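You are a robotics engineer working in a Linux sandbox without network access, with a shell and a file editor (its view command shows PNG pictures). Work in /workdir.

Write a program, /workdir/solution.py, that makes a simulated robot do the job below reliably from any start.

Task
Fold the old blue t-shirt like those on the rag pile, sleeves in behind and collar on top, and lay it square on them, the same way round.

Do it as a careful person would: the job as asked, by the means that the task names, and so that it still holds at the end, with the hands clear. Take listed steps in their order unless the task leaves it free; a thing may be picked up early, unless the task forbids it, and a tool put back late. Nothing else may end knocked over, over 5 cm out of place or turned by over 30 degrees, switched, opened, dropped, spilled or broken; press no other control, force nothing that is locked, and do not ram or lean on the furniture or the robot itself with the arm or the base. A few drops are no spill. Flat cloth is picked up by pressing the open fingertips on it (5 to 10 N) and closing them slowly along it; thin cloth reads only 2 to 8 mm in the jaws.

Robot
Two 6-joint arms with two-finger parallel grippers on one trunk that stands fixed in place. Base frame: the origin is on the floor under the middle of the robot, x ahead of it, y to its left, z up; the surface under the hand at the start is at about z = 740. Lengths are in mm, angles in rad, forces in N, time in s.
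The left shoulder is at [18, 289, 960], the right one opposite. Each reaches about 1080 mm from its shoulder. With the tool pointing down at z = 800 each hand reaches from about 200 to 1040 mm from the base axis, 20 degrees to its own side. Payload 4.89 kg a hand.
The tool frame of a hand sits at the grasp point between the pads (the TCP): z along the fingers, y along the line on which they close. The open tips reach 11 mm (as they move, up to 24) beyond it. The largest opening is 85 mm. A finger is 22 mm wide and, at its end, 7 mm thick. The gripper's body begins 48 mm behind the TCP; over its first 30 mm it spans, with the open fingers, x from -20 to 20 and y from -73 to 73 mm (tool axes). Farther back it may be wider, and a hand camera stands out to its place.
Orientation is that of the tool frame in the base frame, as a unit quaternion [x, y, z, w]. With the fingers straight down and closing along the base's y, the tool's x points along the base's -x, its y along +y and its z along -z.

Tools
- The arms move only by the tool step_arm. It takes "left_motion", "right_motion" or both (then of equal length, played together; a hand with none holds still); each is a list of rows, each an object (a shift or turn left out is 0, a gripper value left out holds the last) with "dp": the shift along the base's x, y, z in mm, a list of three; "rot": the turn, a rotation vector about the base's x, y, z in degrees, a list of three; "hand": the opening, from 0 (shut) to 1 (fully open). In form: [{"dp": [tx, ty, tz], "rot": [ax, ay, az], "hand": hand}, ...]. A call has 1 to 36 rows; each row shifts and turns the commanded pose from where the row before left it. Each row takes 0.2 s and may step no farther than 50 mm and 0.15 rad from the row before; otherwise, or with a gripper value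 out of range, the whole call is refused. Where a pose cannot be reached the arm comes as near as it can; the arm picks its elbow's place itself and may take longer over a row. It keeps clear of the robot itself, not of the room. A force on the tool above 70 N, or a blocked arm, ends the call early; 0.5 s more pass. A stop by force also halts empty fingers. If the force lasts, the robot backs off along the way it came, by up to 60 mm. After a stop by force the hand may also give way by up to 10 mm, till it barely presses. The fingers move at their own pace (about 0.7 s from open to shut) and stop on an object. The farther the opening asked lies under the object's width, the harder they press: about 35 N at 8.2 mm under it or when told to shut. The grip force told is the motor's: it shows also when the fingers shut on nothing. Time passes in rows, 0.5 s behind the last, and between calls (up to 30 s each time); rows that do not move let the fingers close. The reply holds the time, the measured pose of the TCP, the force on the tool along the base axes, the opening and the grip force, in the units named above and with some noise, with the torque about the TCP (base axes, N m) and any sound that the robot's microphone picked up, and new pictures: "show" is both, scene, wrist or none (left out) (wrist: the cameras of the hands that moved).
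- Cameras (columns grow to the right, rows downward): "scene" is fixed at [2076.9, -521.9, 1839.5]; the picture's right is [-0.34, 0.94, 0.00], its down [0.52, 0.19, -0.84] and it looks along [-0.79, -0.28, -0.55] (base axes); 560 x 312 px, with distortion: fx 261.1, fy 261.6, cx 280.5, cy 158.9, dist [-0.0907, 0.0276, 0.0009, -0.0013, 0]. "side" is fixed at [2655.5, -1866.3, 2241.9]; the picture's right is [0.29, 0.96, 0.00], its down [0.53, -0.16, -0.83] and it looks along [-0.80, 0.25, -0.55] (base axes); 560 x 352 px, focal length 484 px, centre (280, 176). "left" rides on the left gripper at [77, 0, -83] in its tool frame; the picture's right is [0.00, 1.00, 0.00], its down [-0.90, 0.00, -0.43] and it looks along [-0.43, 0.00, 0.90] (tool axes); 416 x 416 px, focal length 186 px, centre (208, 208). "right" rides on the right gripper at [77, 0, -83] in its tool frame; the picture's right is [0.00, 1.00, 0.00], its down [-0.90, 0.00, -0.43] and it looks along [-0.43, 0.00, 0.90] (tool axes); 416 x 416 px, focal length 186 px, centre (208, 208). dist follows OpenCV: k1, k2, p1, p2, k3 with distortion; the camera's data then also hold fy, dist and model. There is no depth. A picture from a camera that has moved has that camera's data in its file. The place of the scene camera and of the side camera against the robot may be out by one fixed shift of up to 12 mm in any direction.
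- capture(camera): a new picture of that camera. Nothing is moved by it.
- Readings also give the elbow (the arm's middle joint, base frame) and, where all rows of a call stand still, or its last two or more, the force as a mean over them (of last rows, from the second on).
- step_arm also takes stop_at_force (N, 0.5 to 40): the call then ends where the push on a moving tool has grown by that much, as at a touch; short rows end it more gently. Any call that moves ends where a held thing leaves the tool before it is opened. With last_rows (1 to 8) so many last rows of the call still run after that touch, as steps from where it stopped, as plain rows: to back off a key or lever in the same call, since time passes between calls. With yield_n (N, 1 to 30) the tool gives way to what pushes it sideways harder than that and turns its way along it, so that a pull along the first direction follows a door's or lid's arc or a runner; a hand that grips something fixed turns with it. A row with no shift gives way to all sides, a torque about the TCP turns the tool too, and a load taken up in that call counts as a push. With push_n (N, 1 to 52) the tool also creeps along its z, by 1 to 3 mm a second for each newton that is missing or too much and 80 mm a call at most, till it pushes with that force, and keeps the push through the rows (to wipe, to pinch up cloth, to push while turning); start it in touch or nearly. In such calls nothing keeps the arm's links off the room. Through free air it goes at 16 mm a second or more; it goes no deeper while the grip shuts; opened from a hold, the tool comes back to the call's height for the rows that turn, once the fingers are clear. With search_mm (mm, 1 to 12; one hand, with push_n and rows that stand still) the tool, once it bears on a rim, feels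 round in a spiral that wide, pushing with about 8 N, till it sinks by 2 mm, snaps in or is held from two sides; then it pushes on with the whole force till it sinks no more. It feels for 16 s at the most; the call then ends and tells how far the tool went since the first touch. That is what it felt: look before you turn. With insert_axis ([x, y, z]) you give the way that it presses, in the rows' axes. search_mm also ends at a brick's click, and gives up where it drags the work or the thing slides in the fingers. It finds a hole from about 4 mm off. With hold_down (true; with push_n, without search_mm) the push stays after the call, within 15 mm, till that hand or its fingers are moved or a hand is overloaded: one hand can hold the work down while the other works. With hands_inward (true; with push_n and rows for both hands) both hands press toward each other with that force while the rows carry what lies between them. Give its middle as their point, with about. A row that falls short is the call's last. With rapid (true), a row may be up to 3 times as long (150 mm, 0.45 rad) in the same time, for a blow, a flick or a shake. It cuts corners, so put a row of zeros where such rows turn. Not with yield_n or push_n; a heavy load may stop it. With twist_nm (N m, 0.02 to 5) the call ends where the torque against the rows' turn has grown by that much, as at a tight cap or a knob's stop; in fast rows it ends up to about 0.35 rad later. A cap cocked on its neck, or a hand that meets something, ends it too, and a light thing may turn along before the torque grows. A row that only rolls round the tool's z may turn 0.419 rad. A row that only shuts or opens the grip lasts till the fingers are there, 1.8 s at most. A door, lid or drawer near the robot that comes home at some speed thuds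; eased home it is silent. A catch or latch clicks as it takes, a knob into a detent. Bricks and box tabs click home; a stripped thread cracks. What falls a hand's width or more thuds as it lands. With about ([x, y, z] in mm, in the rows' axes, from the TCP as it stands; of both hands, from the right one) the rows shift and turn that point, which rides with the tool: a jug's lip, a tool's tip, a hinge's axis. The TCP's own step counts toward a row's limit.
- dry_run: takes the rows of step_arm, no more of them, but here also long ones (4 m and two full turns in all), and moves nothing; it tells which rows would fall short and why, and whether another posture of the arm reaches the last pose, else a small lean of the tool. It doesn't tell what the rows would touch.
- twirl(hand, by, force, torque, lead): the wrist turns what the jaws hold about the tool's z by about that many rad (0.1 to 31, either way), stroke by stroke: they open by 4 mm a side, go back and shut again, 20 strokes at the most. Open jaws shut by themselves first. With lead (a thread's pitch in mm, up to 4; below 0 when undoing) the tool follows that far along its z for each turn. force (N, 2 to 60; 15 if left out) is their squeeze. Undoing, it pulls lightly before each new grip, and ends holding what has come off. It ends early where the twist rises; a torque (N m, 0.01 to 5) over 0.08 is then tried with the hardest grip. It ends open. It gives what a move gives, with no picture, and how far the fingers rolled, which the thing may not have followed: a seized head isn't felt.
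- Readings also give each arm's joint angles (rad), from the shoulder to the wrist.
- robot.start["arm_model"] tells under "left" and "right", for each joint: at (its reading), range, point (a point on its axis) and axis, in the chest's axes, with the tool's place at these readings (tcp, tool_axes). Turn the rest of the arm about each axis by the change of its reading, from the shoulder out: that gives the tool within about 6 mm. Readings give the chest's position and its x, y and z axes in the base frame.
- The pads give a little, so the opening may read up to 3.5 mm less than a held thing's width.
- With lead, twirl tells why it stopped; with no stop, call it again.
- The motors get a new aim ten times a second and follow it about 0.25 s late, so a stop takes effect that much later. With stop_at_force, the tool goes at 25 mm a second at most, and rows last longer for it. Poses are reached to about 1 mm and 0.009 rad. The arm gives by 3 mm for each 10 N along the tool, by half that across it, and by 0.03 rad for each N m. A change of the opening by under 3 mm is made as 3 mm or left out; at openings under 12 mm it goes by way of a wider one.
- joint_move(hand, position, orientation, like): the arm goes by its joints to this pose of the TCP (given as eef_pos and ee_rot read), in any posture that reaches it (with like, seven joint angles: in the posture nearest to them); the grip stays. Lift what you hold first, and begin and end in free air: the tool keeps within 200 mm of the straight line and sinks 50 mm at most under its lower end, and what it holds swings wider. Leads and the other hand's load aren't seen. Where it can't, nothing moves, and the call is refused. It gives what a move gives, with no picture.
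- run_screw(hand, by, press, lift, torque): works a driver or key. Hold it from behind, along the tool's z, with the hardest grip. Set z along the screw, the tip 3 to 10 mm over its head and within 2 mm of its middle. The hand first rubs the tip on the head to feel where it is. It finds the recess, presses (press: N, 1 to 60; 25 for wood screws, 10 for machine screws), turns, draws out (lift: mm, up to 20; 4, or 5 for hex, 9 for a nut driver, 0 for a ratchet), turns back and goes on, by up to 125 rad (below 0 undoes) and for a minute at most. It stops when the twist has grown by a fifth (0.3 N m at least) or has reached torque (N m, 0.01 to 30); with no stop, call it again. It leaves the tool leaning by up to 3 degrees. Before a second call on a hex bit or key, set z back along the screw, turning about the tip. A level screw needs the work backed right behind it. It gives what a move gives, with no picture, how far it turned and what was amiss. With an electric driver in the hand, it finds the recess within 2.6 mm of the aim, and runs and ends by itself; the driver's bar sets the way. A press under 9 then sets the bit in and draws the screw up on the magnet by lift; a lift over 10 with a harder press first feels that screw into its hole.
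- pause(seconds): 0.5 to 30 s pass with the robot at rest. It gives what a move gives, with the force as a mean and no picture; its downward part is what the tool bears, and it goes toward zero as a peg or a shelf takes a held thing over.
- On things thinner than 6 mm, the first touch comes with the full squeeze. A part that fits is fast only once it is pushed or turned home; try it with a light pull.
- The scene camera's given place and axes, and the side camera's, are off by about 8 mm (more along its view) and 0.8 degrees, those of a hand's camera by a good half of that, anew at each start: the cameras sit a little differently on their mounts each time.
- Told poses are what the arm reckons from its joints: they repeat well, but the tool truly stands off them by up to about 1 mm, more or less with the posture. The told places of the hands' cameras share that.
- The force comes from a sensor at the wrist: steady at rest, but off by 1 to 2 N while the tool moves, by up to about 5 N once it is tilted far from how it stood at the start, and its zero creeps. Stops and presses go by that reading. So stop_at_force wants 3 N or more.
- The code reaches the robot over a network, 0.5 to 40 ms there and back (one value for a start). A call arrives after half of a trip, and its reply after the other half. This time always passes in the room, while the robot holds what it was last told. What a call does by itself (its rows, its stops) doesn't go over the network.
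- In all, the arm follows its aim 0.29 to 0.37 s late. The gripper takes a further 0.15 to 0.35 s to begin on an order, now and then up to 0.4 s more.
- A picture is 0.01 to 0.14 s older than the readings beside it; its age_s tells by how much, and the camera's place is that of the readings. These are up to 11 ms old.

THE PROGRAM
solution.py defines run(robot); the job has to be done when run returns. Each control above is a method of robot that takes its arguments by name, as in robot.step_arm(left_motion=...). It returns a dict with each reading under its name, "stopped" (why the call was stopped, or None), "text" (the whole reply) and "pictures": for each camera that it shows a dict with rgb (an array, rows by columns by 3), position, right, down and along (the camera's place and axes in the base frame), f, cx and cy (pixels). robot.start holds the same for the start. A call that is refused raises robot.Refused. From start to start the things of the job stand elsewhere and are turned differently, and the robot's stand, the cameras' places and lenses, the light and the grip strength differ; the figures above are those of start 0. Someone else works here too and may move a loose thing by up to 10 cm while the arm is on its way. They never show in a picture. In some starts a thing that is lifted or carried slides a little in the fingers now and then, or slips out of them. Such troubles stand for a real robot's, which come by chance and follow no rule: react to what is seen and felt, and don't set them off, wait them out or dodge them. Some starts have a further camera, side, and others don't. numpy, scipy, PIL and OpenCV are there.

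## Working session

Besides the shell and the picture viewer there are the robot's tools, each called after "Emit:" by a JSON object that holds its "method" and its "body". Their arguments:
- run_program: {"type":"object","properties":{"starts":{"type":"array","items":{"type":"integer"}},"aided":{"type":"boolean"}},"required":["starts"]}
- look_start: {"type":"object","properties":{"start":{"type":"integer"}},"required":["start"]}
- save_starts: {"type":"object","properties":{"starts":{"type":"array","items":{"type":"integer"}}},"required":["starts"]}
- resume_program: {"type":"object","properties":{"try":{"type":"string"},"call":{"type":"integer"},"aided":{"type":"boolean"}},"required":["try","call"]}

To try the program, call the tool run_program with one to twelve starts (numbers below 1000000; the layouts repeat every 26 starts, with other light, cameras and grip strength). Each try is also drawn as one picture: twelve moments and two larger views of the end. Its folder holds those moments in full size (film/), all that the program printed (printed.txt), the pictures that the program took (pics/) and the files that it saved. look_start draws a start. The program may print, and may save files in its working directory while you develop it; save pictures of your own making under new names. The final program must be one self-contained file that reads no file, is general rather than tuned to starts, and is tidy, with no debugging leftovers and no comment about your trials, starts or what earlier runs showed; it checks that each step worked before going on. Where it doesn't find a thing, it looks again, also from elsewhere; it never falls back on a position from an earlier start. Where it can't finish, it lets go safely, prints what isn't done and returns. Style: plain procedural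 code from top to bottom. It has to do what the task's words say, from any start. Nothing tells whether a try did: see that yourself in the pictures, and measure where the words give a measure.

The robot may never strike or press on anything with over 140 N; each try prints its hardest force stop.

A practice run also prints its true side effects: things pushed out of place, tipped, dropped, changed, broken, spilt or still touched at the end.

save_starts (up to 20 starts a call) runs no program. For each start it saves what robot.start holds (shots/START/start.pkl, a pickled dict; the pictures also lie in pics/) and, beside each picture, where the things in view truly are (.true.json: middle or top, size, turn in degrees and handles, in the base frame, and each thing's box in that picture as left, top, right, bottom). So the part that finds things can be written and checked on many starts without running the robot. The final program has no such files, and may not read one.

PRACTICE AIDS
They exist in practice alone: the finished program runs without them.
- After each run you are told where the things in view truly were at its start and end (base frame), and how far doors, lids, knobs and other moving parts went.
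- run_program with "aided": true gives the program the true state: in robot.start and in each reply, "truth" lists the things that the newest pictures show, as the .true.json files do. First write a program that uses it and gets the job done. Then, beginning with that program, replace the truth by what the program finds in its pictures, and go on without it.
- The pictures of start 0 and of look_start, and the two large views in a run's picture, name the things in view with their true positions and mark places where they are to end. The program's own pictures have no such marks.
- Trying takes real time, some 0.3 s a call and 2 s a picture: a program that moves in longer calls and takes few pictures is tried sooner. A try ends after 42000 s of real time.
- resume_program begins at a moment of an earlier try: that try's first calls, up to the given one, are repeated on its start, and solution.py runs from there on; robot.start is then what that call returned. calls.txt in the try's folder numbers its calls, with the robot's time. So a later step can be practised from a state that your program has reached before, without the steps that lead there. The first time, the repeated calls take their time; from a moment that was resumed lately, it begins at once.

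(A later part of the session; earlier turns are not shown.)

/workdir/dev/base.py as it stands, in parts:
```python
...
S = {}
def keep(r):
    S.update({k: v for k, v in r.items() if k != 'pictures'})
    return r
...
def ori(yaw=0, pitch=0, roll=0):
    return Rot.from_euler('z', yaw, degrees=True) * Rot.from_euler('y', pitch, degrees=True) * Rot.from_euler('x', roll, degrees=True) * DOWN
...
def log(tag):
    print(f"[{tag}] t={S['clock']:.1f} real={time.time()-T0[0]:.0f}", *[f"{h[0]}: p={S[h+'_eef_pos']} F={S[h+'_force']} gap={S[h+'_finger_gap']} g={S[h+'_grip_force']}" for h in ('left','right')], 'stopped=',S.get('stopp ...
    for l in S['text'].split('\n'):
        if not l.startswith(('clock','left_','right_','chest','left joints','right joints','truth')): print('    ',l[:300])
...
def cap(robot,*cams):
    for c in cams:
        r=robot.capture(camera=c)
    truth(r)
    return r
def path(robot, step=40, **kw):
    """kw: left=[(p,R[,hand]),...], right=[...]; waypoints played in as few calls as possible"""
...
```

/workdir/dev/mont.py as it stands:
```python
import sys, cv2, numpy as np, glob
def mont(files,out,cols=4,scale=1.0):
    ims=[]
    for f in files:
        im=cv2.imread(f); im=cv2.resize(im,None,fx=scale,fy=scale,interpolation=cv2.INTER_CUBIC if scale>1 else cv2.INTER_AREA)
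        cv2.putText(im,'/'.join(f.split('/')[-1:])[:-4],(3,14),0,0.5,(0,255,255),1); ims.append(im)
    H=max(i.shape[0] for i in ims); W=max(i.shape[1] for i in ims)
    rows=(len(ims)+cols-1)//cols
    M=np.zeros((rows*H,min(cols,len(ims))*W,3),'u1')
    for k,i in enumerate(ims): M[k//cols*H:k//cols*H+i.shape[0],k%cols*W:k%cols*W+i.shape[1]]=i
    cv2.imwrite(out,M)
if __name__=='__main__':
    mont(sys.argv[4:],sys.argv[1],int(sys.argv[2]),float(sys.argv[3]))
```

View /workdir/dev/m.png

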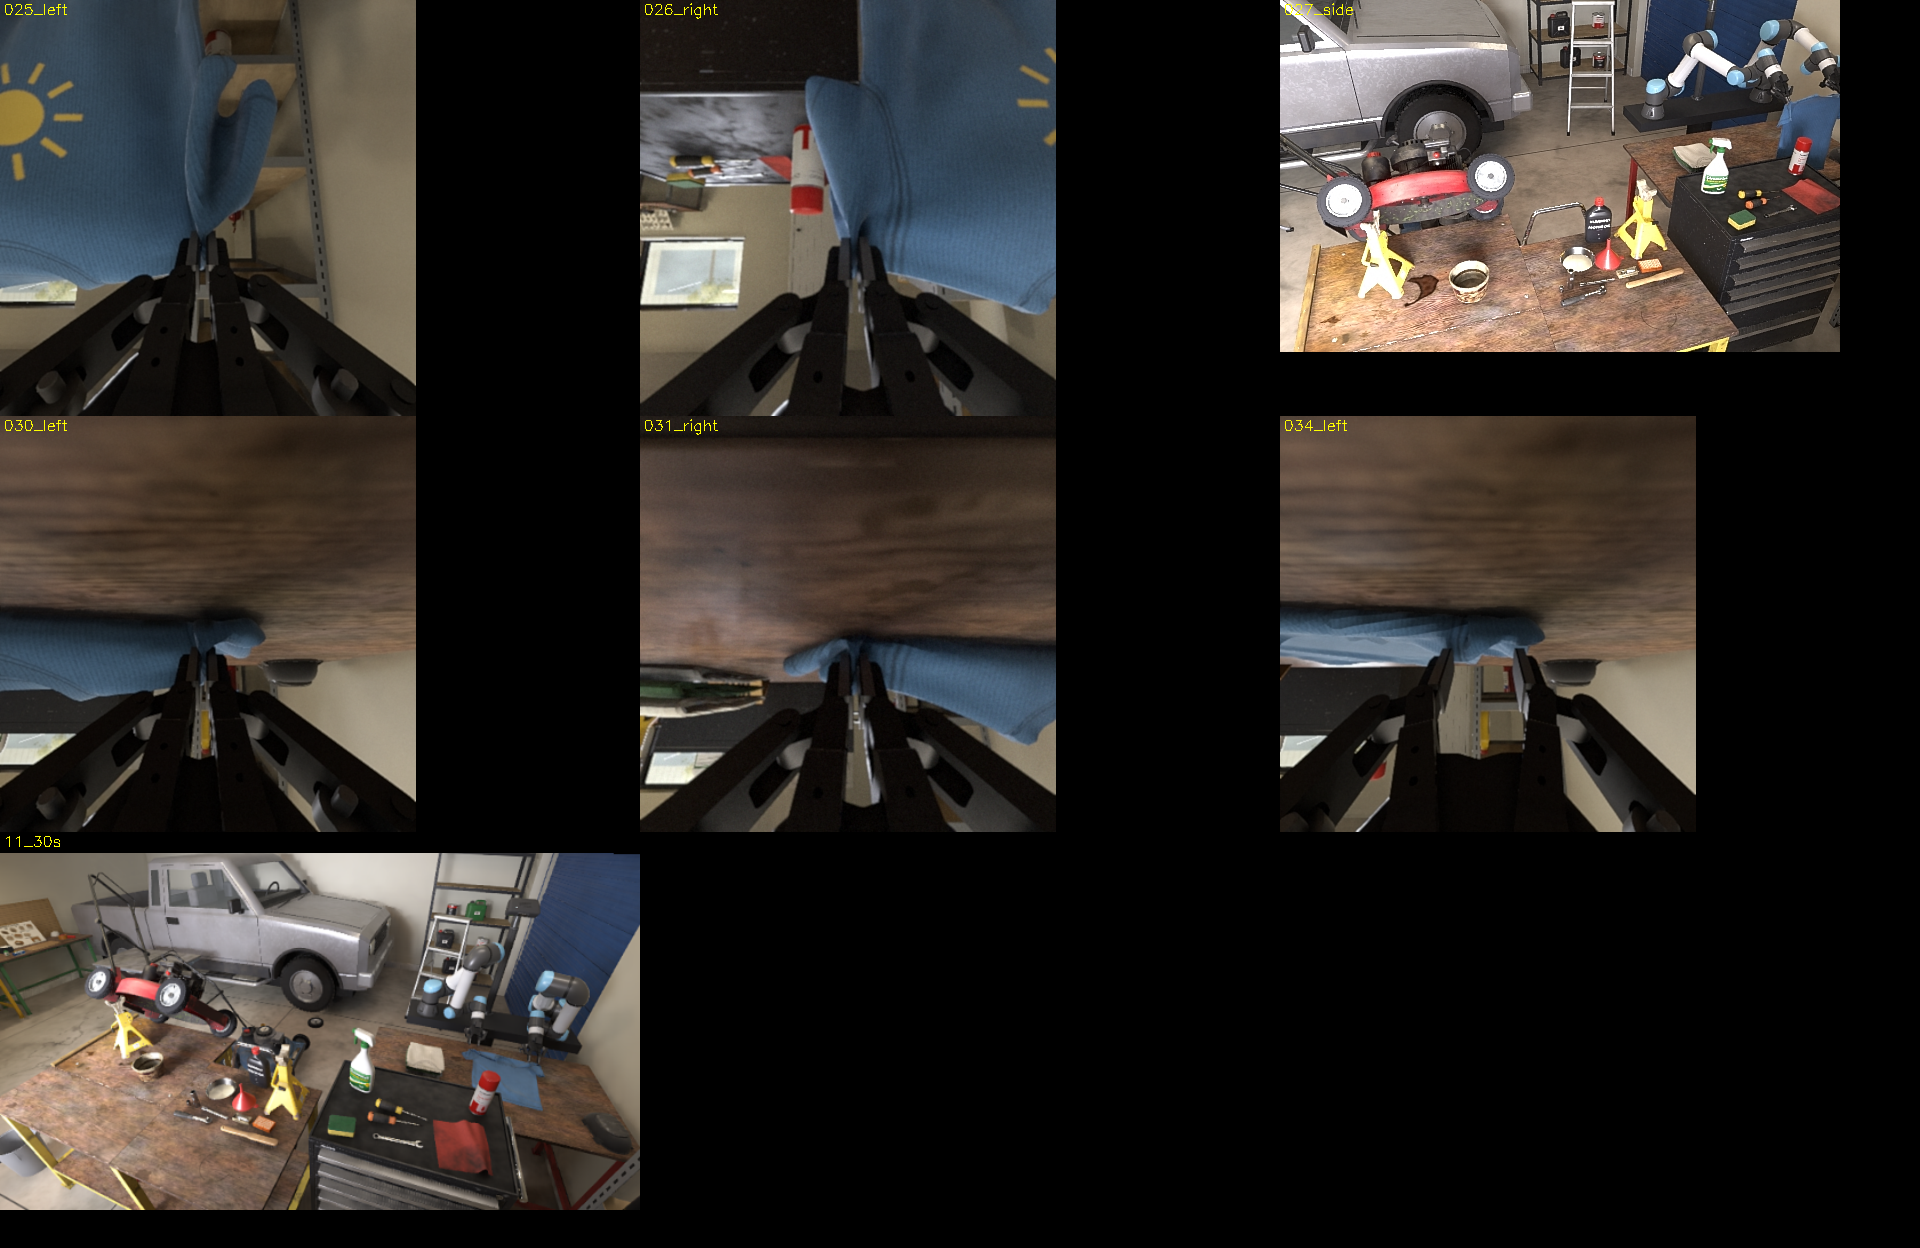

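```bash
cd /workdir; cat >> dev/base.py <<'E'
def pinch(robot, hands, g0=0.5, force=7, settle=3, n=5):
    e={'dp':[0,0,-0.01]}
    rows=[e]*settle+[dict(e,hand=float(g)) for g in np.linspace(g0,0.16,n+1)[1:]]+[dict(e,hand=0.0)]*4
    return keep(robot.step_arm(**{h+'_motion':rows for h in hands},push_n=force))
def release(robot, hands, g=0.45):
    return keep(robot.step_arm(**{h+'_motion':[{'hand':g}] for h in hands}))
def mk(**k): return k
E
cat dev/base.py > solution.py; cat >> solution.py <<'E'
def run(robot):
    keep(robot.start)
    path(robot,step=45,left=[([405,218,850],ori(0,-25)),([680,50,1080],ori(0,20),0.5)],right=[([370,-118,850],ori(0,-25)),([500,-400,1050],ori(0,0),0.5)]);log('look')
    cap(robot,'left')
    L=np.array([765,178]);R=np.array([733,-110])
    path(robot,step=45,left=[([*L,820],ori(0)),([*L,768],ori(0))],right=[([*R,820],ori(0)),([*R,768],ori(0))]);log('near')
    cap(robot,'left','right')
    pinch(robot,['left','right']);log('pinched')
    cap(robot,'left','right')
    path(robot,step=15,left=[([*(L+[0,-10]),800],ori(0,0,0)),([*(L+[0,-50]),815],ori(0,0,10)),([*(L+[0,-95]),778],ori(0,0,25))],
       right=[([*(R+[0,10]),800],ori(0,0,0)),([*(R+[0,45]),815],ori(0,0,-10)),([*(R+[0,90]),778],ori(0,0,-25))]);log('over')
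    cap(robot,'left','right')
    release(robot,['left','right'],0.35);log('open')
    cap(robot,'left','right')
    path(robot,step=45,left=[([*(L+[0,-95]),850],ori(0,0,10)),([720,50,1080],ori(0,20),0.5)],right=[([*(R+[0,70]),850],ori(0,0,-10)),([500,-400,1050],ori(0,0),0.5)]);log('look')
    cap(robot,'left')
E
python3 -c "
exec(open('/workdir/dev/base.py').read())
print(ori(0,0,25).apply([0,0,1]))"
```

```text
[ 0.          0.42261826 -0.90630779]
```

Emit:
{"method": "resume_program", "body": {"try": "005_start0", "call": 27, "aided": true}}

```text
start 0: the program ran to its end; ended at 51 s after 16 calls; force stops 0; side effects: none; picture: runs/006_start0/film.png
truly, at the start (base frame, mm): blue t-shirt middle [459.0, -32.0, 753.0], its own corners (two of the hem, then the upper outer ends) [[409.0, 99.0, 742.0], [415.0, -74.0, 741.0], [581.0, -168.0, 741.0], [494.0, 194.0, 742.0]], the middle of its top edge [606.0, 17.0, 758.0], 44% lying open; folded white t-shirt middle [599.0, -401.0, 792.0], turned -88.0 degrees; folded green t-shirt middle [606.0, -405.0, 771.0], turned -87.0 degrees; folded grey t-shirt middle [609.0, -401.0, 750.0], turned -90.0 degrees; cardboard sign middle [816.0, -435.0, 772.0], turned -90.0 degrees
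truly, at the end (base frame, mm): blue t-shirt middle [537.0, 48.0, 746.0], its own corners (two of the hem, then the upper outer ends) [[790.0, 160.0, 742.0], [752.0, -86.0, 746.0], [452.0, -147.0, 764.0], [477.0, 258.0, 748.0]], the middle of its top edge [466.0, 64.0, 746.0], 74% lying open; knee pad middle [850.0, 455.0, 775.0], turned -82.0 degrees; folded white t-shirt middle [599.0, -401.0, 792.0], turned -88.0 degrees; folded grey t-shirt middle [609.0, -401.0, 750.0], turned -90.0 degrees; folded green t-shirt middle [606.0, -405.0, 771.0], turned -87.0 degrees; cardboard sign middle [816.0, -435.0, 772.0], turned -90.0 degrees
.0, 184.0, 751.0], [415.0, 261.0, 762.0]], 'top_z': 775.0, 'own_corners': [[789.0, 180.0, 742.0], [745.0, -109.0, 741.0], [446.0, -150.0, 764.0], [472.0, 259.0, 750.0]], 'lies_open': 0.77, 'neck': [463.0, 64.0, 746.0]}
[over] t=48.8 real=385 l: p=[763.9, 124.3, 807.9] F=[0.0, -0.1, 0.0] gap=3.3 g=34.7 r: p=[733.5, -60.9, 807.2] F=[-0.1, 0.1, -0.1] gap=3.7 g=34.3 stopped= None
     left hand out of reach, approached as far as the arm can: row 7 (row 7: the arm would meet the other arm; short by 9.0 mm and 0.035 rad)
     right hand out of reach, approached as far as the arm can: row 7 (row 7: the arm would meet the other arm; short by 7.0 mm and 0.035 rad)
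    TRUE {'centre': [537.0, 48.0, 750.0], 'corners': [[384.0, -125.0, 748.0], [764.0, -69.0, 751.0], [788.0, 132.0, 793.0], [422.0, 261.0, 763.0]], 'top_z': 803.0, 'own_corners': [[787.0, 132.0, 782.0], [745.0, -66.0, 775.0], [452.0, -147.0, 764.0], [478.0, 258.0, 748.0]], 'lies_open': 0.67, 'neck': [466.0, 64.0, 746.0]}
[open] t=50.2 real=402 l: p=[763.9, 124.2, 807.9] F=[-0.2, -0.2, 0.4] gap=30.0 g=0.1 r: p=[733.5, -60.9, 807.2] F=[-0.3, -0.1, -0.3] gap=29.6 g=0.0 stopped= None
    TRUE {'centre': [537.0, 48.0, 746.0], 'corners': [[384.0, -125.0, 748.0], [764.0, -106.0, 756.0], [797.0, 170.0, 752.0], [421.0, 261.0, 762.0]], 'top_z': 775.0, 'own_corners': [[790.0, 160.0, 742.0], [752.0, -86.0, 746.0], [452.0, -147.0, 764.0], [477.0, 258.0, 748.0]], 'lies_open': 0.74, 'neck': [466.0, 64.0, 746.0]}
[look] t=50.9 real=405 l: p=[763.9, 124.2, 807.8] F=[0.1, 0.2, 0.3] gap=30.0 g=0.1 r: p=[733.5, -60.9, 807.1] F=[0.4, 0.0, 0.1] gap=29.6 g=0.1 stopped= stopped in row 1 (left hand): the arm was blocked (arm near the other arm); the commanded pose is now the measured one
     left hand out of reach, approached as far as the arm can: row 1 (row 1: the arm would meet the other arm; short by 21.0 mm and 0.017 rad)
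     right hand out of reach, approached as far as the arm can: row 1 (row 1: the arm would meet the other arm; short by 13.0 mm and 0.017 rad)
     stops so far: 1
     stopped in row 1 (left hand): the arm was blocked (arm near the other arm); the commanded pose is now the measured one
    TRUE {'centre': [537.0, 48.0, 746.0], 'corners': [[384.0, -125.0, 748.0], [764.0, -106.0, 756.0], [797.0, 170.0, 752.0], [421.0, 261.0, 762.0]], 'top_z': 775.0, 'own_corners': [[790.0, 160.0, 742.0], [752.0, -86.0, 746.0], [452.0, -147.0, 764.0], [477.0, 258.0, 748.0]], 'lies_open': 0.74, 'neck': [466.0, 64.0, 746.0]}
```

```bash
cd /workdir; cat runs/006_start0/calls.txt | tail -16; grep -v TRUE runs/006_start0/printed.txt;  python3 dev/mont.py dev/m.png 4 1.0 $(ls runs/006_start0/pics/*.png | grep -v 000_ | sort); cp dev/m.png dev/m2.png; python3 dev/orth.py 745,300,900,-260,340,0.7 1 $(ls runs/006_start0/pics/*.png | head -1)
```

```text
28 32.6 s step_arm
29 32.6 s capture
30 36.5 s step_arm
31 36.5 s capture
32 36.5 s capture
33 45.9 s step_arm
34 46.0 s capture
35 46.0 s capture
36 48.8 s step_arm
37 48.8 s capture
38 48.8 s capture
39 50.2 s step_arm
40 50.2 s capture
41 50.2 s capture
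42 50.9 s step_arm
43 50.9 s capture
[look] t=32.6 real=177 l: p=[680.8, 50.1, 1080.4] F=[-0.1, -0.3, -0.4] gap=42.9 g=0.0 r: p=[499.8, -399.3, 1049.3] F=[-0.8, 0.2, 0.9] gap=42.5 g=0.0 stopped= None
[near] t=36.5 real=192 l: p=[764.7, 177.9, 769.1] F=[0.2, -0.1, -0.4] gap=42.9 g=0.1 r: p=[732.3, -109.7, 768.2] F=[0.4, -0.4, 0.2] gap=42.5 g=0.1 stopped= None
[pinched] t=45.9 real=337 l: p=[765.2, 177.2, 767.0] F=[1.2, -1.7, 6.4] gap=4.4 g=4.9 r: p=[732.8, -109.1, 767.1] F=[-0.5, 1.4, 6.8] gap=4.1 g=34.9 stopped= None
[over] t=48.8 real=385 l: p=[763.9, 124.3, 807.9] F=[0.0, -0.1, 0.0] gap=3.3 g=34.7 r: p=[733.5, -60.9, 807.2] F=[-0.1, 0.1, -0.1] gap=3.7 g=34.3 stopped= None
     left hand out of reach, approached as far as the arm can: row 7 (row 7: the arm would meet the other arm; short by 9.0 mm and 0.035 rad)
     right hand out of reach, approached as far as the arm can: row 7 (row 7: the arm would meet the other arm; short by 7.0 mm and 0.035 rad)
[open] t=50.2 real=402 l: p=[763.9, 124.2, 807.9] F=[-0.2, -0.2, 0.4] gap=30.0 g=0.1 r: p=[733.5, -60.9, 807.2] F=[-0.3, -0.1, -0.3] gap=29.6 g=0.0 stopped= None
[look] t=50.9 real=405 l: p=[763.9, 124.2, 807.8] F=[0.1, 0.2, 0.3] gap=30.0 g=0.1 r: p=[733.5, -60.9, 807.1] F=[0.4, 0.0, 0.1] gap=29.6 g=0.1 stopped= stopped in row 1 (left hand): the arm was blocked (arm near the other arm); the commanded pose is now the measured one
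     left hand out of reach, approached as far as the arm can: row 1 (row 1: the arm would meet the other arm; short by 21.0 mm and 0.017 rad)
     right hand out of reach, approached as far as the arm can: row 1 (row 1: the arm would meet the other arm; short by 13.0 mm and 0.017 rad)
     stops so far: 1
     stopped in row 1 (left hand): the arm was blocked (arm near the other arm); the commanded pose is now the measured one
```

View /workdir/dev/m2.png

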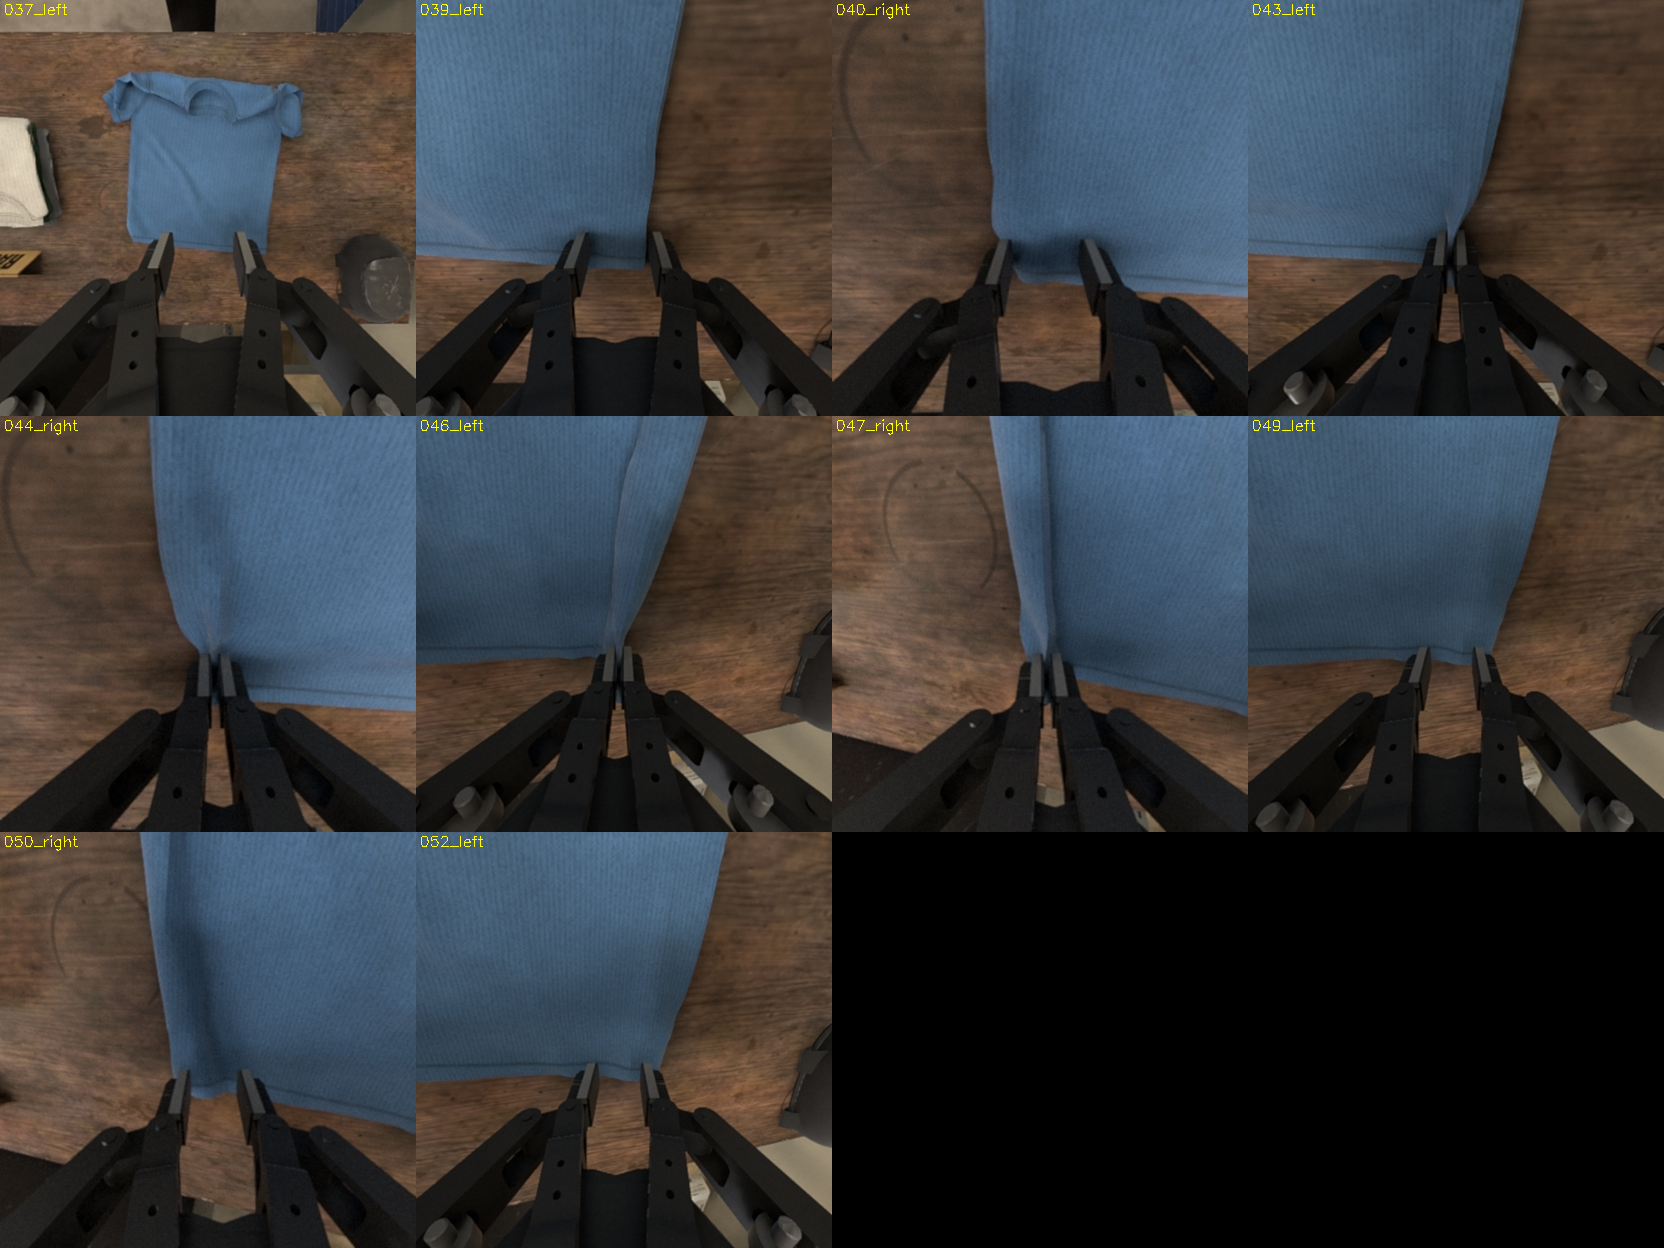

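View /workdir/dev/m.png

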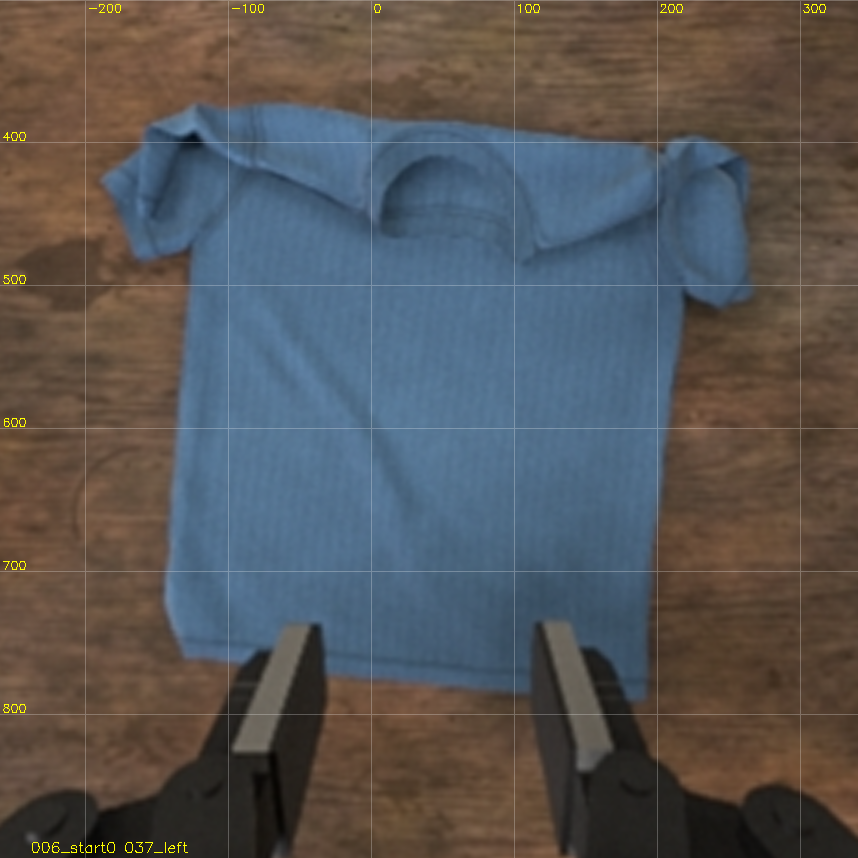

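```bash
cd /workdir; cat >> dev/base.py <<'E'
def pinch(robot, hands, g0=0.5, force=7, n=5):
    keep(robot.step_arm(**{h+'_motion':[{}]*2 for h in hands},push_n=force)); log('press')
    gs=np.linspace(g0,0.16,n+1)
    ext=lambda g:24-13*g*g
    rows=[{'dp':[0,0,0.8*float(ext(b)-ext(a))],'hand':float(b)} for a,b in zip(gs[:-1],gs[1:])]+[{'dp':[0,0,0.1],'hand':0.0}]*3
    return keep(robot.step_arm(**{h+'_motion':rows for h in hands}))
def things(st):
    t=st['truth']; t=t['things'] if isinstance(t,dict) else t
    return {x['name']:x for x in t}
def from0(st):
    c=np.array(things(st)['blue t-shirt']['own_corners'])[:,:2]
    c0=np.array([[409.0, 99.0], [415.0, -74.0], [581.0, -168.0], [494.0, 194.0]])
    a=(c-c.mean(0))@[1,1j]; b=(c0-c0.mean(0))@[1,1j]
    th=np.angle((a*b.conj()).sum()); R=np.array([[np.cos(th),-np.sin(th)],[np.sin(th),np.cos(th)]])
    return (lambda p:R@(np.array(p,float)-c0.mean(0))+c.mean(0)), np.degrees(th)
E
cat dev/base.py > solution.py; cat >> solution.py <<'E'
def run(robot):
    keep(robot.start)
    f,th=from0(robot.start)
    x0=round(S['left_eef_pos'][0])
    nl=np.array([0.72,0.69]); nr=np.array([0.97,-0.22])
    if x0==547: eL,eR,w=(586,88),(607,-72),335
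    elif x0==643: eL,eR,w=(565,110),(607,-72),360
    else: eL,eR,w=(510,172),(591,-145),500
    L=f(np.array(eL)-nl*14);R=f(np.array(eR)-nr*14)
    oL=ori(-46+th);oR=ori(77+th)
    path(robot,step=48,left=[([*L,820],oL,0.45),([*L,767],oL)],right=[([*R,820],oR,0.45),([*R,767],oR)]);log('near')
    cap(robot,'left','right')
    pinch(robot,['left','right'],0.45);log('pinched')
    cap(robot,'left','right')
    yc=40
    def both(x,z,p,w=w): 
        P=Rot.from_euler('y',p,degrees=True)
        return dict(left=([x,yc+w/2,z],P*ori(-90)),right=([x,yc-w/2,z],P*ori(90)))
    P=[dict(left=([*L,810],oL),right=([*R,810],oR)),both(650,1050,0,w-40),both(870,1215,-45)]
    path(robot,step=40,left=[p['left'] for p in P],right=[p['right'] for p in P]);log('far')
    cap(robot,'left','right')
    P=[both(900,1170,-50),both(660,930,-50),both(510,800,-50),both(460,770,-50)]
    path(robot,step=35,left=[p['left'] for p in P],right=[p['right'] for p in P]);log('laid')
    cap(robot,'left','right')
    release(robot,['left','right'],0.4);log('open')
    P=[both(435,795,-45),both(450,880,-20)]
    path(robot,step=48,left=[p['left'] for p in P]+[([740,yc,1080],ori(0,20),1)],right=[p['right'] for p in P]+[([500,-400,1050],ori(45),1)]);log('look')
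    cap(robot,'left')
E
```

```text
(no output)
```

Emit:
{"method": "run_program", "body": {"starts": [0,3,4], "aided": true}}

```text
start 0: the program ran to its end; ended at 26 s after 16 calls; force stops 0; side effects: none; picture: runs/007_start0/film.png
truly, at the start (base frame, mm): blue t-shirt middle [459.0, -32.0, 753.0], its own corners (two of the hem, then the upper outer ends) [[409.0, 99.0, 742.0], [415.0, -74.0, 741.0], [581.0, -168.0, 741.0], [494.0, 194.0, 742.0]], the middle of its top edge [606.0, 17.0, 758.0], 44% lying open; folded white t-shirt middle [599.0, -401.0, 792.0], turned -88.0 degrees; folded green t-shirt middle [606.0, -405.0, 771.0], turned -87.0 degrees; folded grey t-shirt middle [609.0, -401.0, 750.0], turned -90.0 degrees; cardboard sign middle [816.0, -435.0, 772.0], turned -90.0 degrees
truly, at the end (base frame, mm): blue t-shirt middle [630.0, 49.0, 744.0], its own corners (two of the hem, then the upper outer ends) [[838.0, 214.0, 742.0], [856.0, -134.0, 741.0], [506.0, -210.0, 754.0], [578.0, 253.0, 766.0]], the middle of its top edge [422.0, 60.0, 742.0], 91% lying open; folded white t-shirt middle [599.0, -401.0, 792.0], turned -88.0 degrees; folded green t-shirt middle [606.0, -405.0, 771.0], turned -87.0 degrees; folded grey t-shirt middle [609.0, -401.0, 750.0], turned -90.0 degrees; cardboard sign middle [816.0, -435.0, 772.0], turned -90.0 degrees
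.0, 741.0], [494.0, 194.0, 742.0]], 'lies_open': 0.44, 'neck': [613.0, 6.0, 759.0]}
[press] t=4.1 real=36 l: p=[575.7, 78.6, 764.8] F=[-2.1, 1.5, 9.4] gap=39.2 g=1.2 r: p=[593.9, -68.8, 765.5] F=[-0.1, 0.1, 3.4] gap=38.9 g=0.0 stopped= None
[pinched] t=12.0 real=228 l: p=[575.7, 77.5, 766.6] F=[-0.2, -0.7, 7.2] gap=5.2 g=4.5 r: p=[593.7, -68.5, 766.8] F=[0.1, 0.0, 3.3] gap=3.3 g=34.4 stopped= None
    TRUE {'centre': [468.0, -31.0, 752.0], 'corners': [[309.0, -19.0, 743.0], [400.0, -169.0, 756.0], [652.0, 13.0, 747.0], [495.0, 199.0, 743.0]], 'top_z': 789.0, 'own_corners': [[409.0, 100.0, 742.0], [416.0, -73.0, 742.0], [589.0, -165.0, 741.0], [506.0, 194.0, 743.0]], 'lies_open': 0.43, 'neck': [627.0, 4.0, 750.0]}
[far] t=16.0 real=316 l: p=[870.6, 208.1, 1212.9] F=[0.1, -2.8, 1.2] gap=3.3 g=35.0 r: p=[870.3, -127.4, 1215.4] F=[0.7, 3.9, 0.0] gap=3.0 g=34.6 stopped= None
    TRUE {'centre': [905.0, 51.0, 1043.0], 'corners': [[877.0, 275.0, 1067.0], [856.0, -199.0, 1137.0], [876.0, -205.0, 1150.0], [940.0, 275.0, 1103.0]], 'top_z': 1240.0, 'own_corners': [[931.0, 196.0, 781.0], [930.0, -127.0, 801.0], [876.0, -205.0, 1150.0], [946.0, 264.0, 1115.0]], 'lies_open': 0.24, 'neck': [853.0, 64.0, 1214.0]}
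[laid] t=20.6 real=430 l: p=[460.3, 206.9, 769.6] F=[0.6, -1.5, 1.4] gap=3.3 g=34.5 r: p=[461.4, -127.6, 769.5] F=[0.1, 3.9, 0.5] gap=3.0 g=34.1 stopped= None
    TRUE {'centre': [630.0, 52.0, 745.0], 'corners': [[471.0, 228.0, 758.0], [517.0, -217.0, 742.0], [856.0, -134.0, 753.0], [860.0, 217.0, 748.0]], 'top_z': 781.0, 'own_corners': [[839.0, 214.0, 742.0], [854.0, -132.0, 741.0], [512.0, -210.0, 756.0], [579.0, 252.0, 768.0]], 'lies_open': 0.88, 'neck': [440.0, 63.0, 763.0]}
[open] t=22.0 real=458 l: p=[459.6, 208.7, 769.7] F=[1.9, 1.9, 3.7] gap=34.4 g=0.1 r: p=[459.9, -128.1, 770.3] F=[-0.8, 2.0, 3.4] gap=34.4 g=0.0 stopped= None
[look] t=26.4 real=473 l: p=[726.3, 46.9, 1070.1] F=[-0.1, 0.0, -1.0] gap=85.1 g=0.1 r: p=[500.6, -399.9, 1048.7] F=[-0.1, 0.3, 0.4] gap=85.1 g=0.0 stopped= None
     left hand out of reach, approached as far as the arm can: row 17 (row 17: joint 3 at its end (1 is at the shoulder); short by 19.0 mm and 0.07 rad)
    TRUE {'centre': [630.0, 49.0, 744.0], 'corners': [[458.0, 198.0, 752.0], [514.0, -218.0, 742.0], [858.0, -135.0, 753.0], [857.0, 217.0, 750.0]], 'top_z': 767.0, 'own_corners': [[838.0, 214.0, 742.0], [856.0, -134.0, 741.0], [506.0, -210.0, 754.0], [578.0, 253.0, 766.0]], 'lies_open': 0.91, 'neck': [422.0, 60.0, 742.0]}

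start 3: the program ran to its end; ended at 28 s after 16 calls; force stops 0; side effects: none; picture: runs/007_start3/film.png
truly, at the start (base frame, mm): blue t-shirt middle [493.0, -52.0, 753.0], its own corners (two of the hem, then the upper outer ends) [[459.0, 84.0, 742.0], [445.0, -88.0, 741.0], [597.0, -201.0, 741.0], [554.0, 169.0, 742.0]], the middle of its top edge [645.0, -21.0, 758.0], 44% lying open; folded white t-shirt middle [530.0, -405.0, 792.0], turned -94.0 degrees; folded green t-shirt middle [532.0, -414.0, 771.0], turned -93.0 degrees; folded grey t-shirt middle [538.0, -410.0, 750.0], turned -95.0 degrees; knee pad middle [850.0, 505.0, 775.0], turned -82.0 degrees
truly, at the end (base frame, mm): blue t-shirt middle [623.0, 54.0, 743.0], its own corners (two of the hem, then the upper outer ends) [[874.0, 216.0, 742.0], [853.0, -131.0, 742.0], [502.0, -205.0, 754.0], [506.0, 326.0, 746.0]], the middle of its top edge [416.0, 62.0, 742.0], 96% lying open; folded white t-shirt middle [530.0, -405.0, 792.0], turned -94.0 degrees; folded green t-shirt middle [532.0, -414.0, 771.0], turned -93.0 degrees; folded grey t-shirt middle [538.0, -410.0, 750.0], turned -95.0 degrees; cardboard sign middle [815.0, -385.0, 772.0], turned -90.0 degrees; penetrating oil can middle [1120.0, -150.0, 1041.0], turned 90.0 degrees; lid middle [1120.0, -150.0, 1113.0], turned 90.0 degrees
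 [554.0, 169.0, 742.0]], 'lies_open': 0.44, 'neck': [648.0, -29.0, 759.0]}
[press] t=4.2 real=35 l: p=[603.9, 68.5, 764.6] F=[0.3, 0.3, 4.7] gap=38.4 g=0.5 r: p=[621.6, -104.3, 764.8] F=[-1.2, -0.6, 6.6] gap=38.7 g=1.2 stopped= None
[pinched] t=12.5 real=220 l: p=[603.6, 68.4, 766.3] F=[-0.2, -0.9, 4.9] gap=3.9 g=6.5 r: p=[622.0, -104.3, 766.2] F=[-0.7, -0.6, 4.0] gap=3.6 g=7.2 stopped= None
    TRUE {'centre': [503.0, -50.0, 752.0], 'corners': [[345.0, -20.0, 743.0], [419.0, -180.0, 757.0], [691.0, -24.0, 742.0], [559.0, 174.0, 742.0]], 'top_z': 789.0, 'own_corners': [[460.0, 86.0, 742.0], [446.0, -87.0, 742.0], [611.0, -198.0, 741.0], [569.0, 167.0, 741.0]], 'lies_open': 0.43, 'neck': [666.0, -31.0, 753.0]}
[far] t=16.6 real=293 l: p=[869.4, 220.2, 1213.2] F=[-5.3, -3.3, -0.7] gap=3.9 g=6.4 r: p=[868.8, -140.5, 1213.1] F=[0.7, 0.5, -2.3] gap=3.6 g=7.2 stopped= None
    TRUE {'centre': [894.0, 45.0, 1044.0], 'corners': [[869.0, 281.0, 1097.0], [895.0, -190.0, 1104.0], [939.0, -176.0, 1136.0], [929.0, 260.0, 1124.0]], 'top_z': 1255.0, 'own_corners': [[887.0, 201.0, 788.0], [893.0, -125.0, 794.0], [941.0, -166.0, 1150.0], [929.0, 260.0, 1124.0]], 'lies_open': 0.15, 'neck': [895.0, 47.0, 1232.0]}
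[laid] t=21.4 real=401 l: p=[460.5, 220.4, 771.0] F=[-5.3, -3.0, -0.2] gap=3.9 g=5.6 r: p=[460.8, -140.3, 770.2] F=[1.1, -0.1, -1.8] gap=3.6 g=6.6 stopped= None
    TRUE {'centre': [627.0, 46.0, 746.0], 'corners': [[527.0, -227.0, 751.0], [863.0, -134.0, 752.0], [875.0, 214.0, 752.0], [541.0, 312.0, 745.0]], 'top_z': 805.0, 'own_corners': [[870.0, 217.0, 742.0], [861.0, -131.0, 742.0], [530.0, -215.0, 763.0], [551.0, 287.0, 763.0]], 'lies_open': 0.88, 'neck': [474.0, 47.0, 787.0]}
[open] t=23.0 real=431 l: p=[460.4, 220.5, 771.1] F=[-4.4, -0.4, 1.6] gap=33.9 g=0.1 r: p=[460.6, -140.1, 770.2] F=[1.6, -2.1, -0.1] gap=34.8 g=0.1 stopped= None
[look] t=27.4 real=457 l: p=[726.4, 48.2, 1069.2] F=[2.2, 0.7, 0.0] gap=85.2 g=0.0 r: p=[499.8, -400.4, 1049.7] F=[-0.6, 0.7, 0.3] gap=85.2 g=0.0 stopped= None
     left hand out of reach, approached as far as the arm can: row 17 (row 17: joint 3 at its end (1 is at the shoulder); short by 19.0 mm and 0.07 rad)
    TRUE {'centre': [623.0, 54.0, 743.0], 'corners': [[506.0, 326.0, 746.0], [502.0, -206.0, 745.0], [855.0, -133.0, 752.0], [878.0, 214.0, 752.0]], 'top_z': 763.0, 'own_corners': [[874.0, 216.0, 742.0], [853.0, -131.0, 742.0], [502.0, -205.0, 754.0], [506.0, 326.0, 746.0]], 'lies_open': 0.96, 'neck': [416.0, 62.0, 742.0]}

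start 4: the program ran to its end; ended at 24 s after 16 calls; force stops 0; side effects: none; picture: runs/007_start4/film.png
truly, at the start (base frame, mm): blue t-shirt middle [495.0, -35.0, 753.0], its own corners (two of the hem, then the upper outer ends) [[475.0, 104.0, 742.0], [444.0, -66.0, 741.0], [585.0, -193.0, 741.0], [578.0, 179.0, 742.0]], the middle of its top edge [649.0, -19.0, 758.0], 44% lying open; folded white t-shirt middle [534.0, -420.0, 792.0], turned -89.0 degrees; folded green t-shirt middle [539.0, -425.0, 771.0], turned -88.0 degrees; folded grey t-shirt middle [541.0, -421.0, 750.0], turned -91.0 degrees; cardboard sign middle [815.0, -435.0, 772.0], turned -90.0 degrees
truly, at the end (base frame, mm): blue t-shirt middle [601.0, 55.0, 745.0], its own corners (two of the hem, then the upper outer ends) [[846.0, 215.0, 742.0], [829.0, -137.0, 743.0], [468.0, -203.0, 755.0], [502.0, 323.0, 754.0]], the middle of its top edge [555.0, 56.0, 746.0], 79% lying open; folded white t-shirt middle [534.0, -420.0, 792.0], turned -89.0 degrees; folded grey t-shirt middle [541.0, -421.0, 750.0], turned -91.0 degrees; folded green t-shirt middle [539.0, -425.0, 771.0], turned -88.0 degrees; knee pad middle [850.0, 455.0, 775.0], turned -82.0 degrees; cardboard sign middle [815.0, -435.0, 772.0], turned -90.0 degrees
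 6.7] gap=38.3 g=1.2 r: p=[587.6, -166.5, 764.8] F=[-0.6, 0.1, 5.9] gap=38.3 g=0.8 stopped= None
[pinched] t=12.2 real=230 l: p=[577.1, 145.8, 766.3] F=[-0.7, -0.6, 4.8] gap=5.6 g=5.8 r: p=[587.5, -166.5, 766.5] F=[-0.6, 1.3, 4.8] gap=4.9 g=5.0 stopped= None
    TRUE {'centre': [502.0, -32.0, 753.0], 'corners': [[353.0, 14.0, 743.0], [581.0, -200.0, 745.0], [689.0, -33.0, 751.0], [569.0, 181.0, 750.0]], 'top_z': 791.0, 'own_corners': [[480.0, 108.0, 742.0], [445.0, -63.0, 742.0], [587.0, -190.0, 743.0], [576.0, 169.0, 742.0]], 'lies_open': 0.43, 'neck': [654.0, -16.0, 756.0]}
[far] t=16.2 real=315 l: p=[869.6, 290.6, 1213.7] F=[2.9, -0.2, -1.2] gap=3.2 g=35.9 r: p=[869.7, -210.8, 1213.3] F=[-0.7, 2.3, -1.2] gap=2.9 g=35.7 stopped= None
    TRUE {'centre': [896.0, 45.0, 1075.0], 'corners': [[881.0, 322.0, 1193.0], [880.0, -241.0, 1192.0], [892.0, -239.0, 1186.0], [891.0, 326.0, 1196.0]], 'top_z': 1206.0, 'own_corners': [[911.0, 212.0, 833.0], [914.0, -127.0, 833.0], [892.0, -231.0, 1198.0], [895.0, 310.0, 1203.0]], 'lies_open': 0.16, 'neck': [927.0, 44.0, 1137.0]}
[laid] t=21.0 real=430 l: p=[476.4, 290.0, 780.1] F=[3.8, 0.3, 0.0] gap=3.2 g=35.8 r: p=[459.5, -209.5, 770.5] F=[0.2, 1.3, 0.0] gap=2.9 g=35.6 stopped= None
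     left hand out of reach, approached as far as the arm can: row 20 (row 20: the arm would meet the robot's body; short by 20.0 mm and 0.0 rad)
    TRUE {'centre': [601.0, 43.0, 747.0], 'corners': [[492.0, 323.0, 772.0], [472.0, -238.0, 748.0], [838.0, -136.0, 744.0], [839.0, 215.0, 742.0]], 'top_z': 776.0, 'own_corners': [[839.0, 215.0, 742.0], [838.0, -136.0, 744.0], [482.0, -230.0, 758.0], [502.0, 309.0, 773.0]], 'lies_open': 0.78, 'neck': [553.0, 42.0, 746.0]}
[open] t=22.8 real=463 l: p=[476.5, 290.0, 780.0] F=[4.0, 1.8, -0.1] gap=34.4 g=0.0 r: p=[459.5, -209.7, 770.9] F=[0.5, -0.1, 2.1] gap=33.7 g=0.0 stopped= None
[look] t=23.6 real=471 l: p=[476.4, 290.1, 780.0] F=[3.4, 1.9, 0.6] gap=34.4 g=0.1 r: p=[434.9, -210.6, 793.9] F=[-0.1, 0.5, -0.9] gap=33.7 g=0.1 stopped= None
     left hand out of reach, approached as far as the arm can: row 1 (row 1: the arm would meet the robot's body; short by 44.0 mm and 0.087 rad)
    TRUE {'centre': [601.0, 55.0, 745.0], 'corners': [[465.0, -210.0, 742.0], [829.0, -137.0, 743.0], [846.0, 215.0, 742.0], [489.0, 332.0, 749.0]], 'top_z': 767.0, 'own_corners': [[846.0, 215.0, 742.0], [829.0, -137.0, 743.0], [468.0, -203.0, 755.0], [502.0, 323.0, 754.0]], 'lies_open': 0.79, 'neck': [555.0, 56.0, 746.0]}
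```

```bash
cd /workdir; python3 dev/mont.py dev/m2.png 6 0.75 $(ls runs/007_start0/pics/*.png | grep -v 000_ | sort|head -6) $(ls runs/007_start3/pics/*.png | grep -v 000_ | sort|head -6)  $(ls runs/007_start4/pics/*.png | grep -v 000_ | sort|head -6); python3 dev/orth.py 745,350,950,-280,360,0.8 2 $(ls runs/007_start0/pics/*.png | tail -1) $(ls runs/007_start3/pics/*.png | tail -1)
```

```text
(no output)
```

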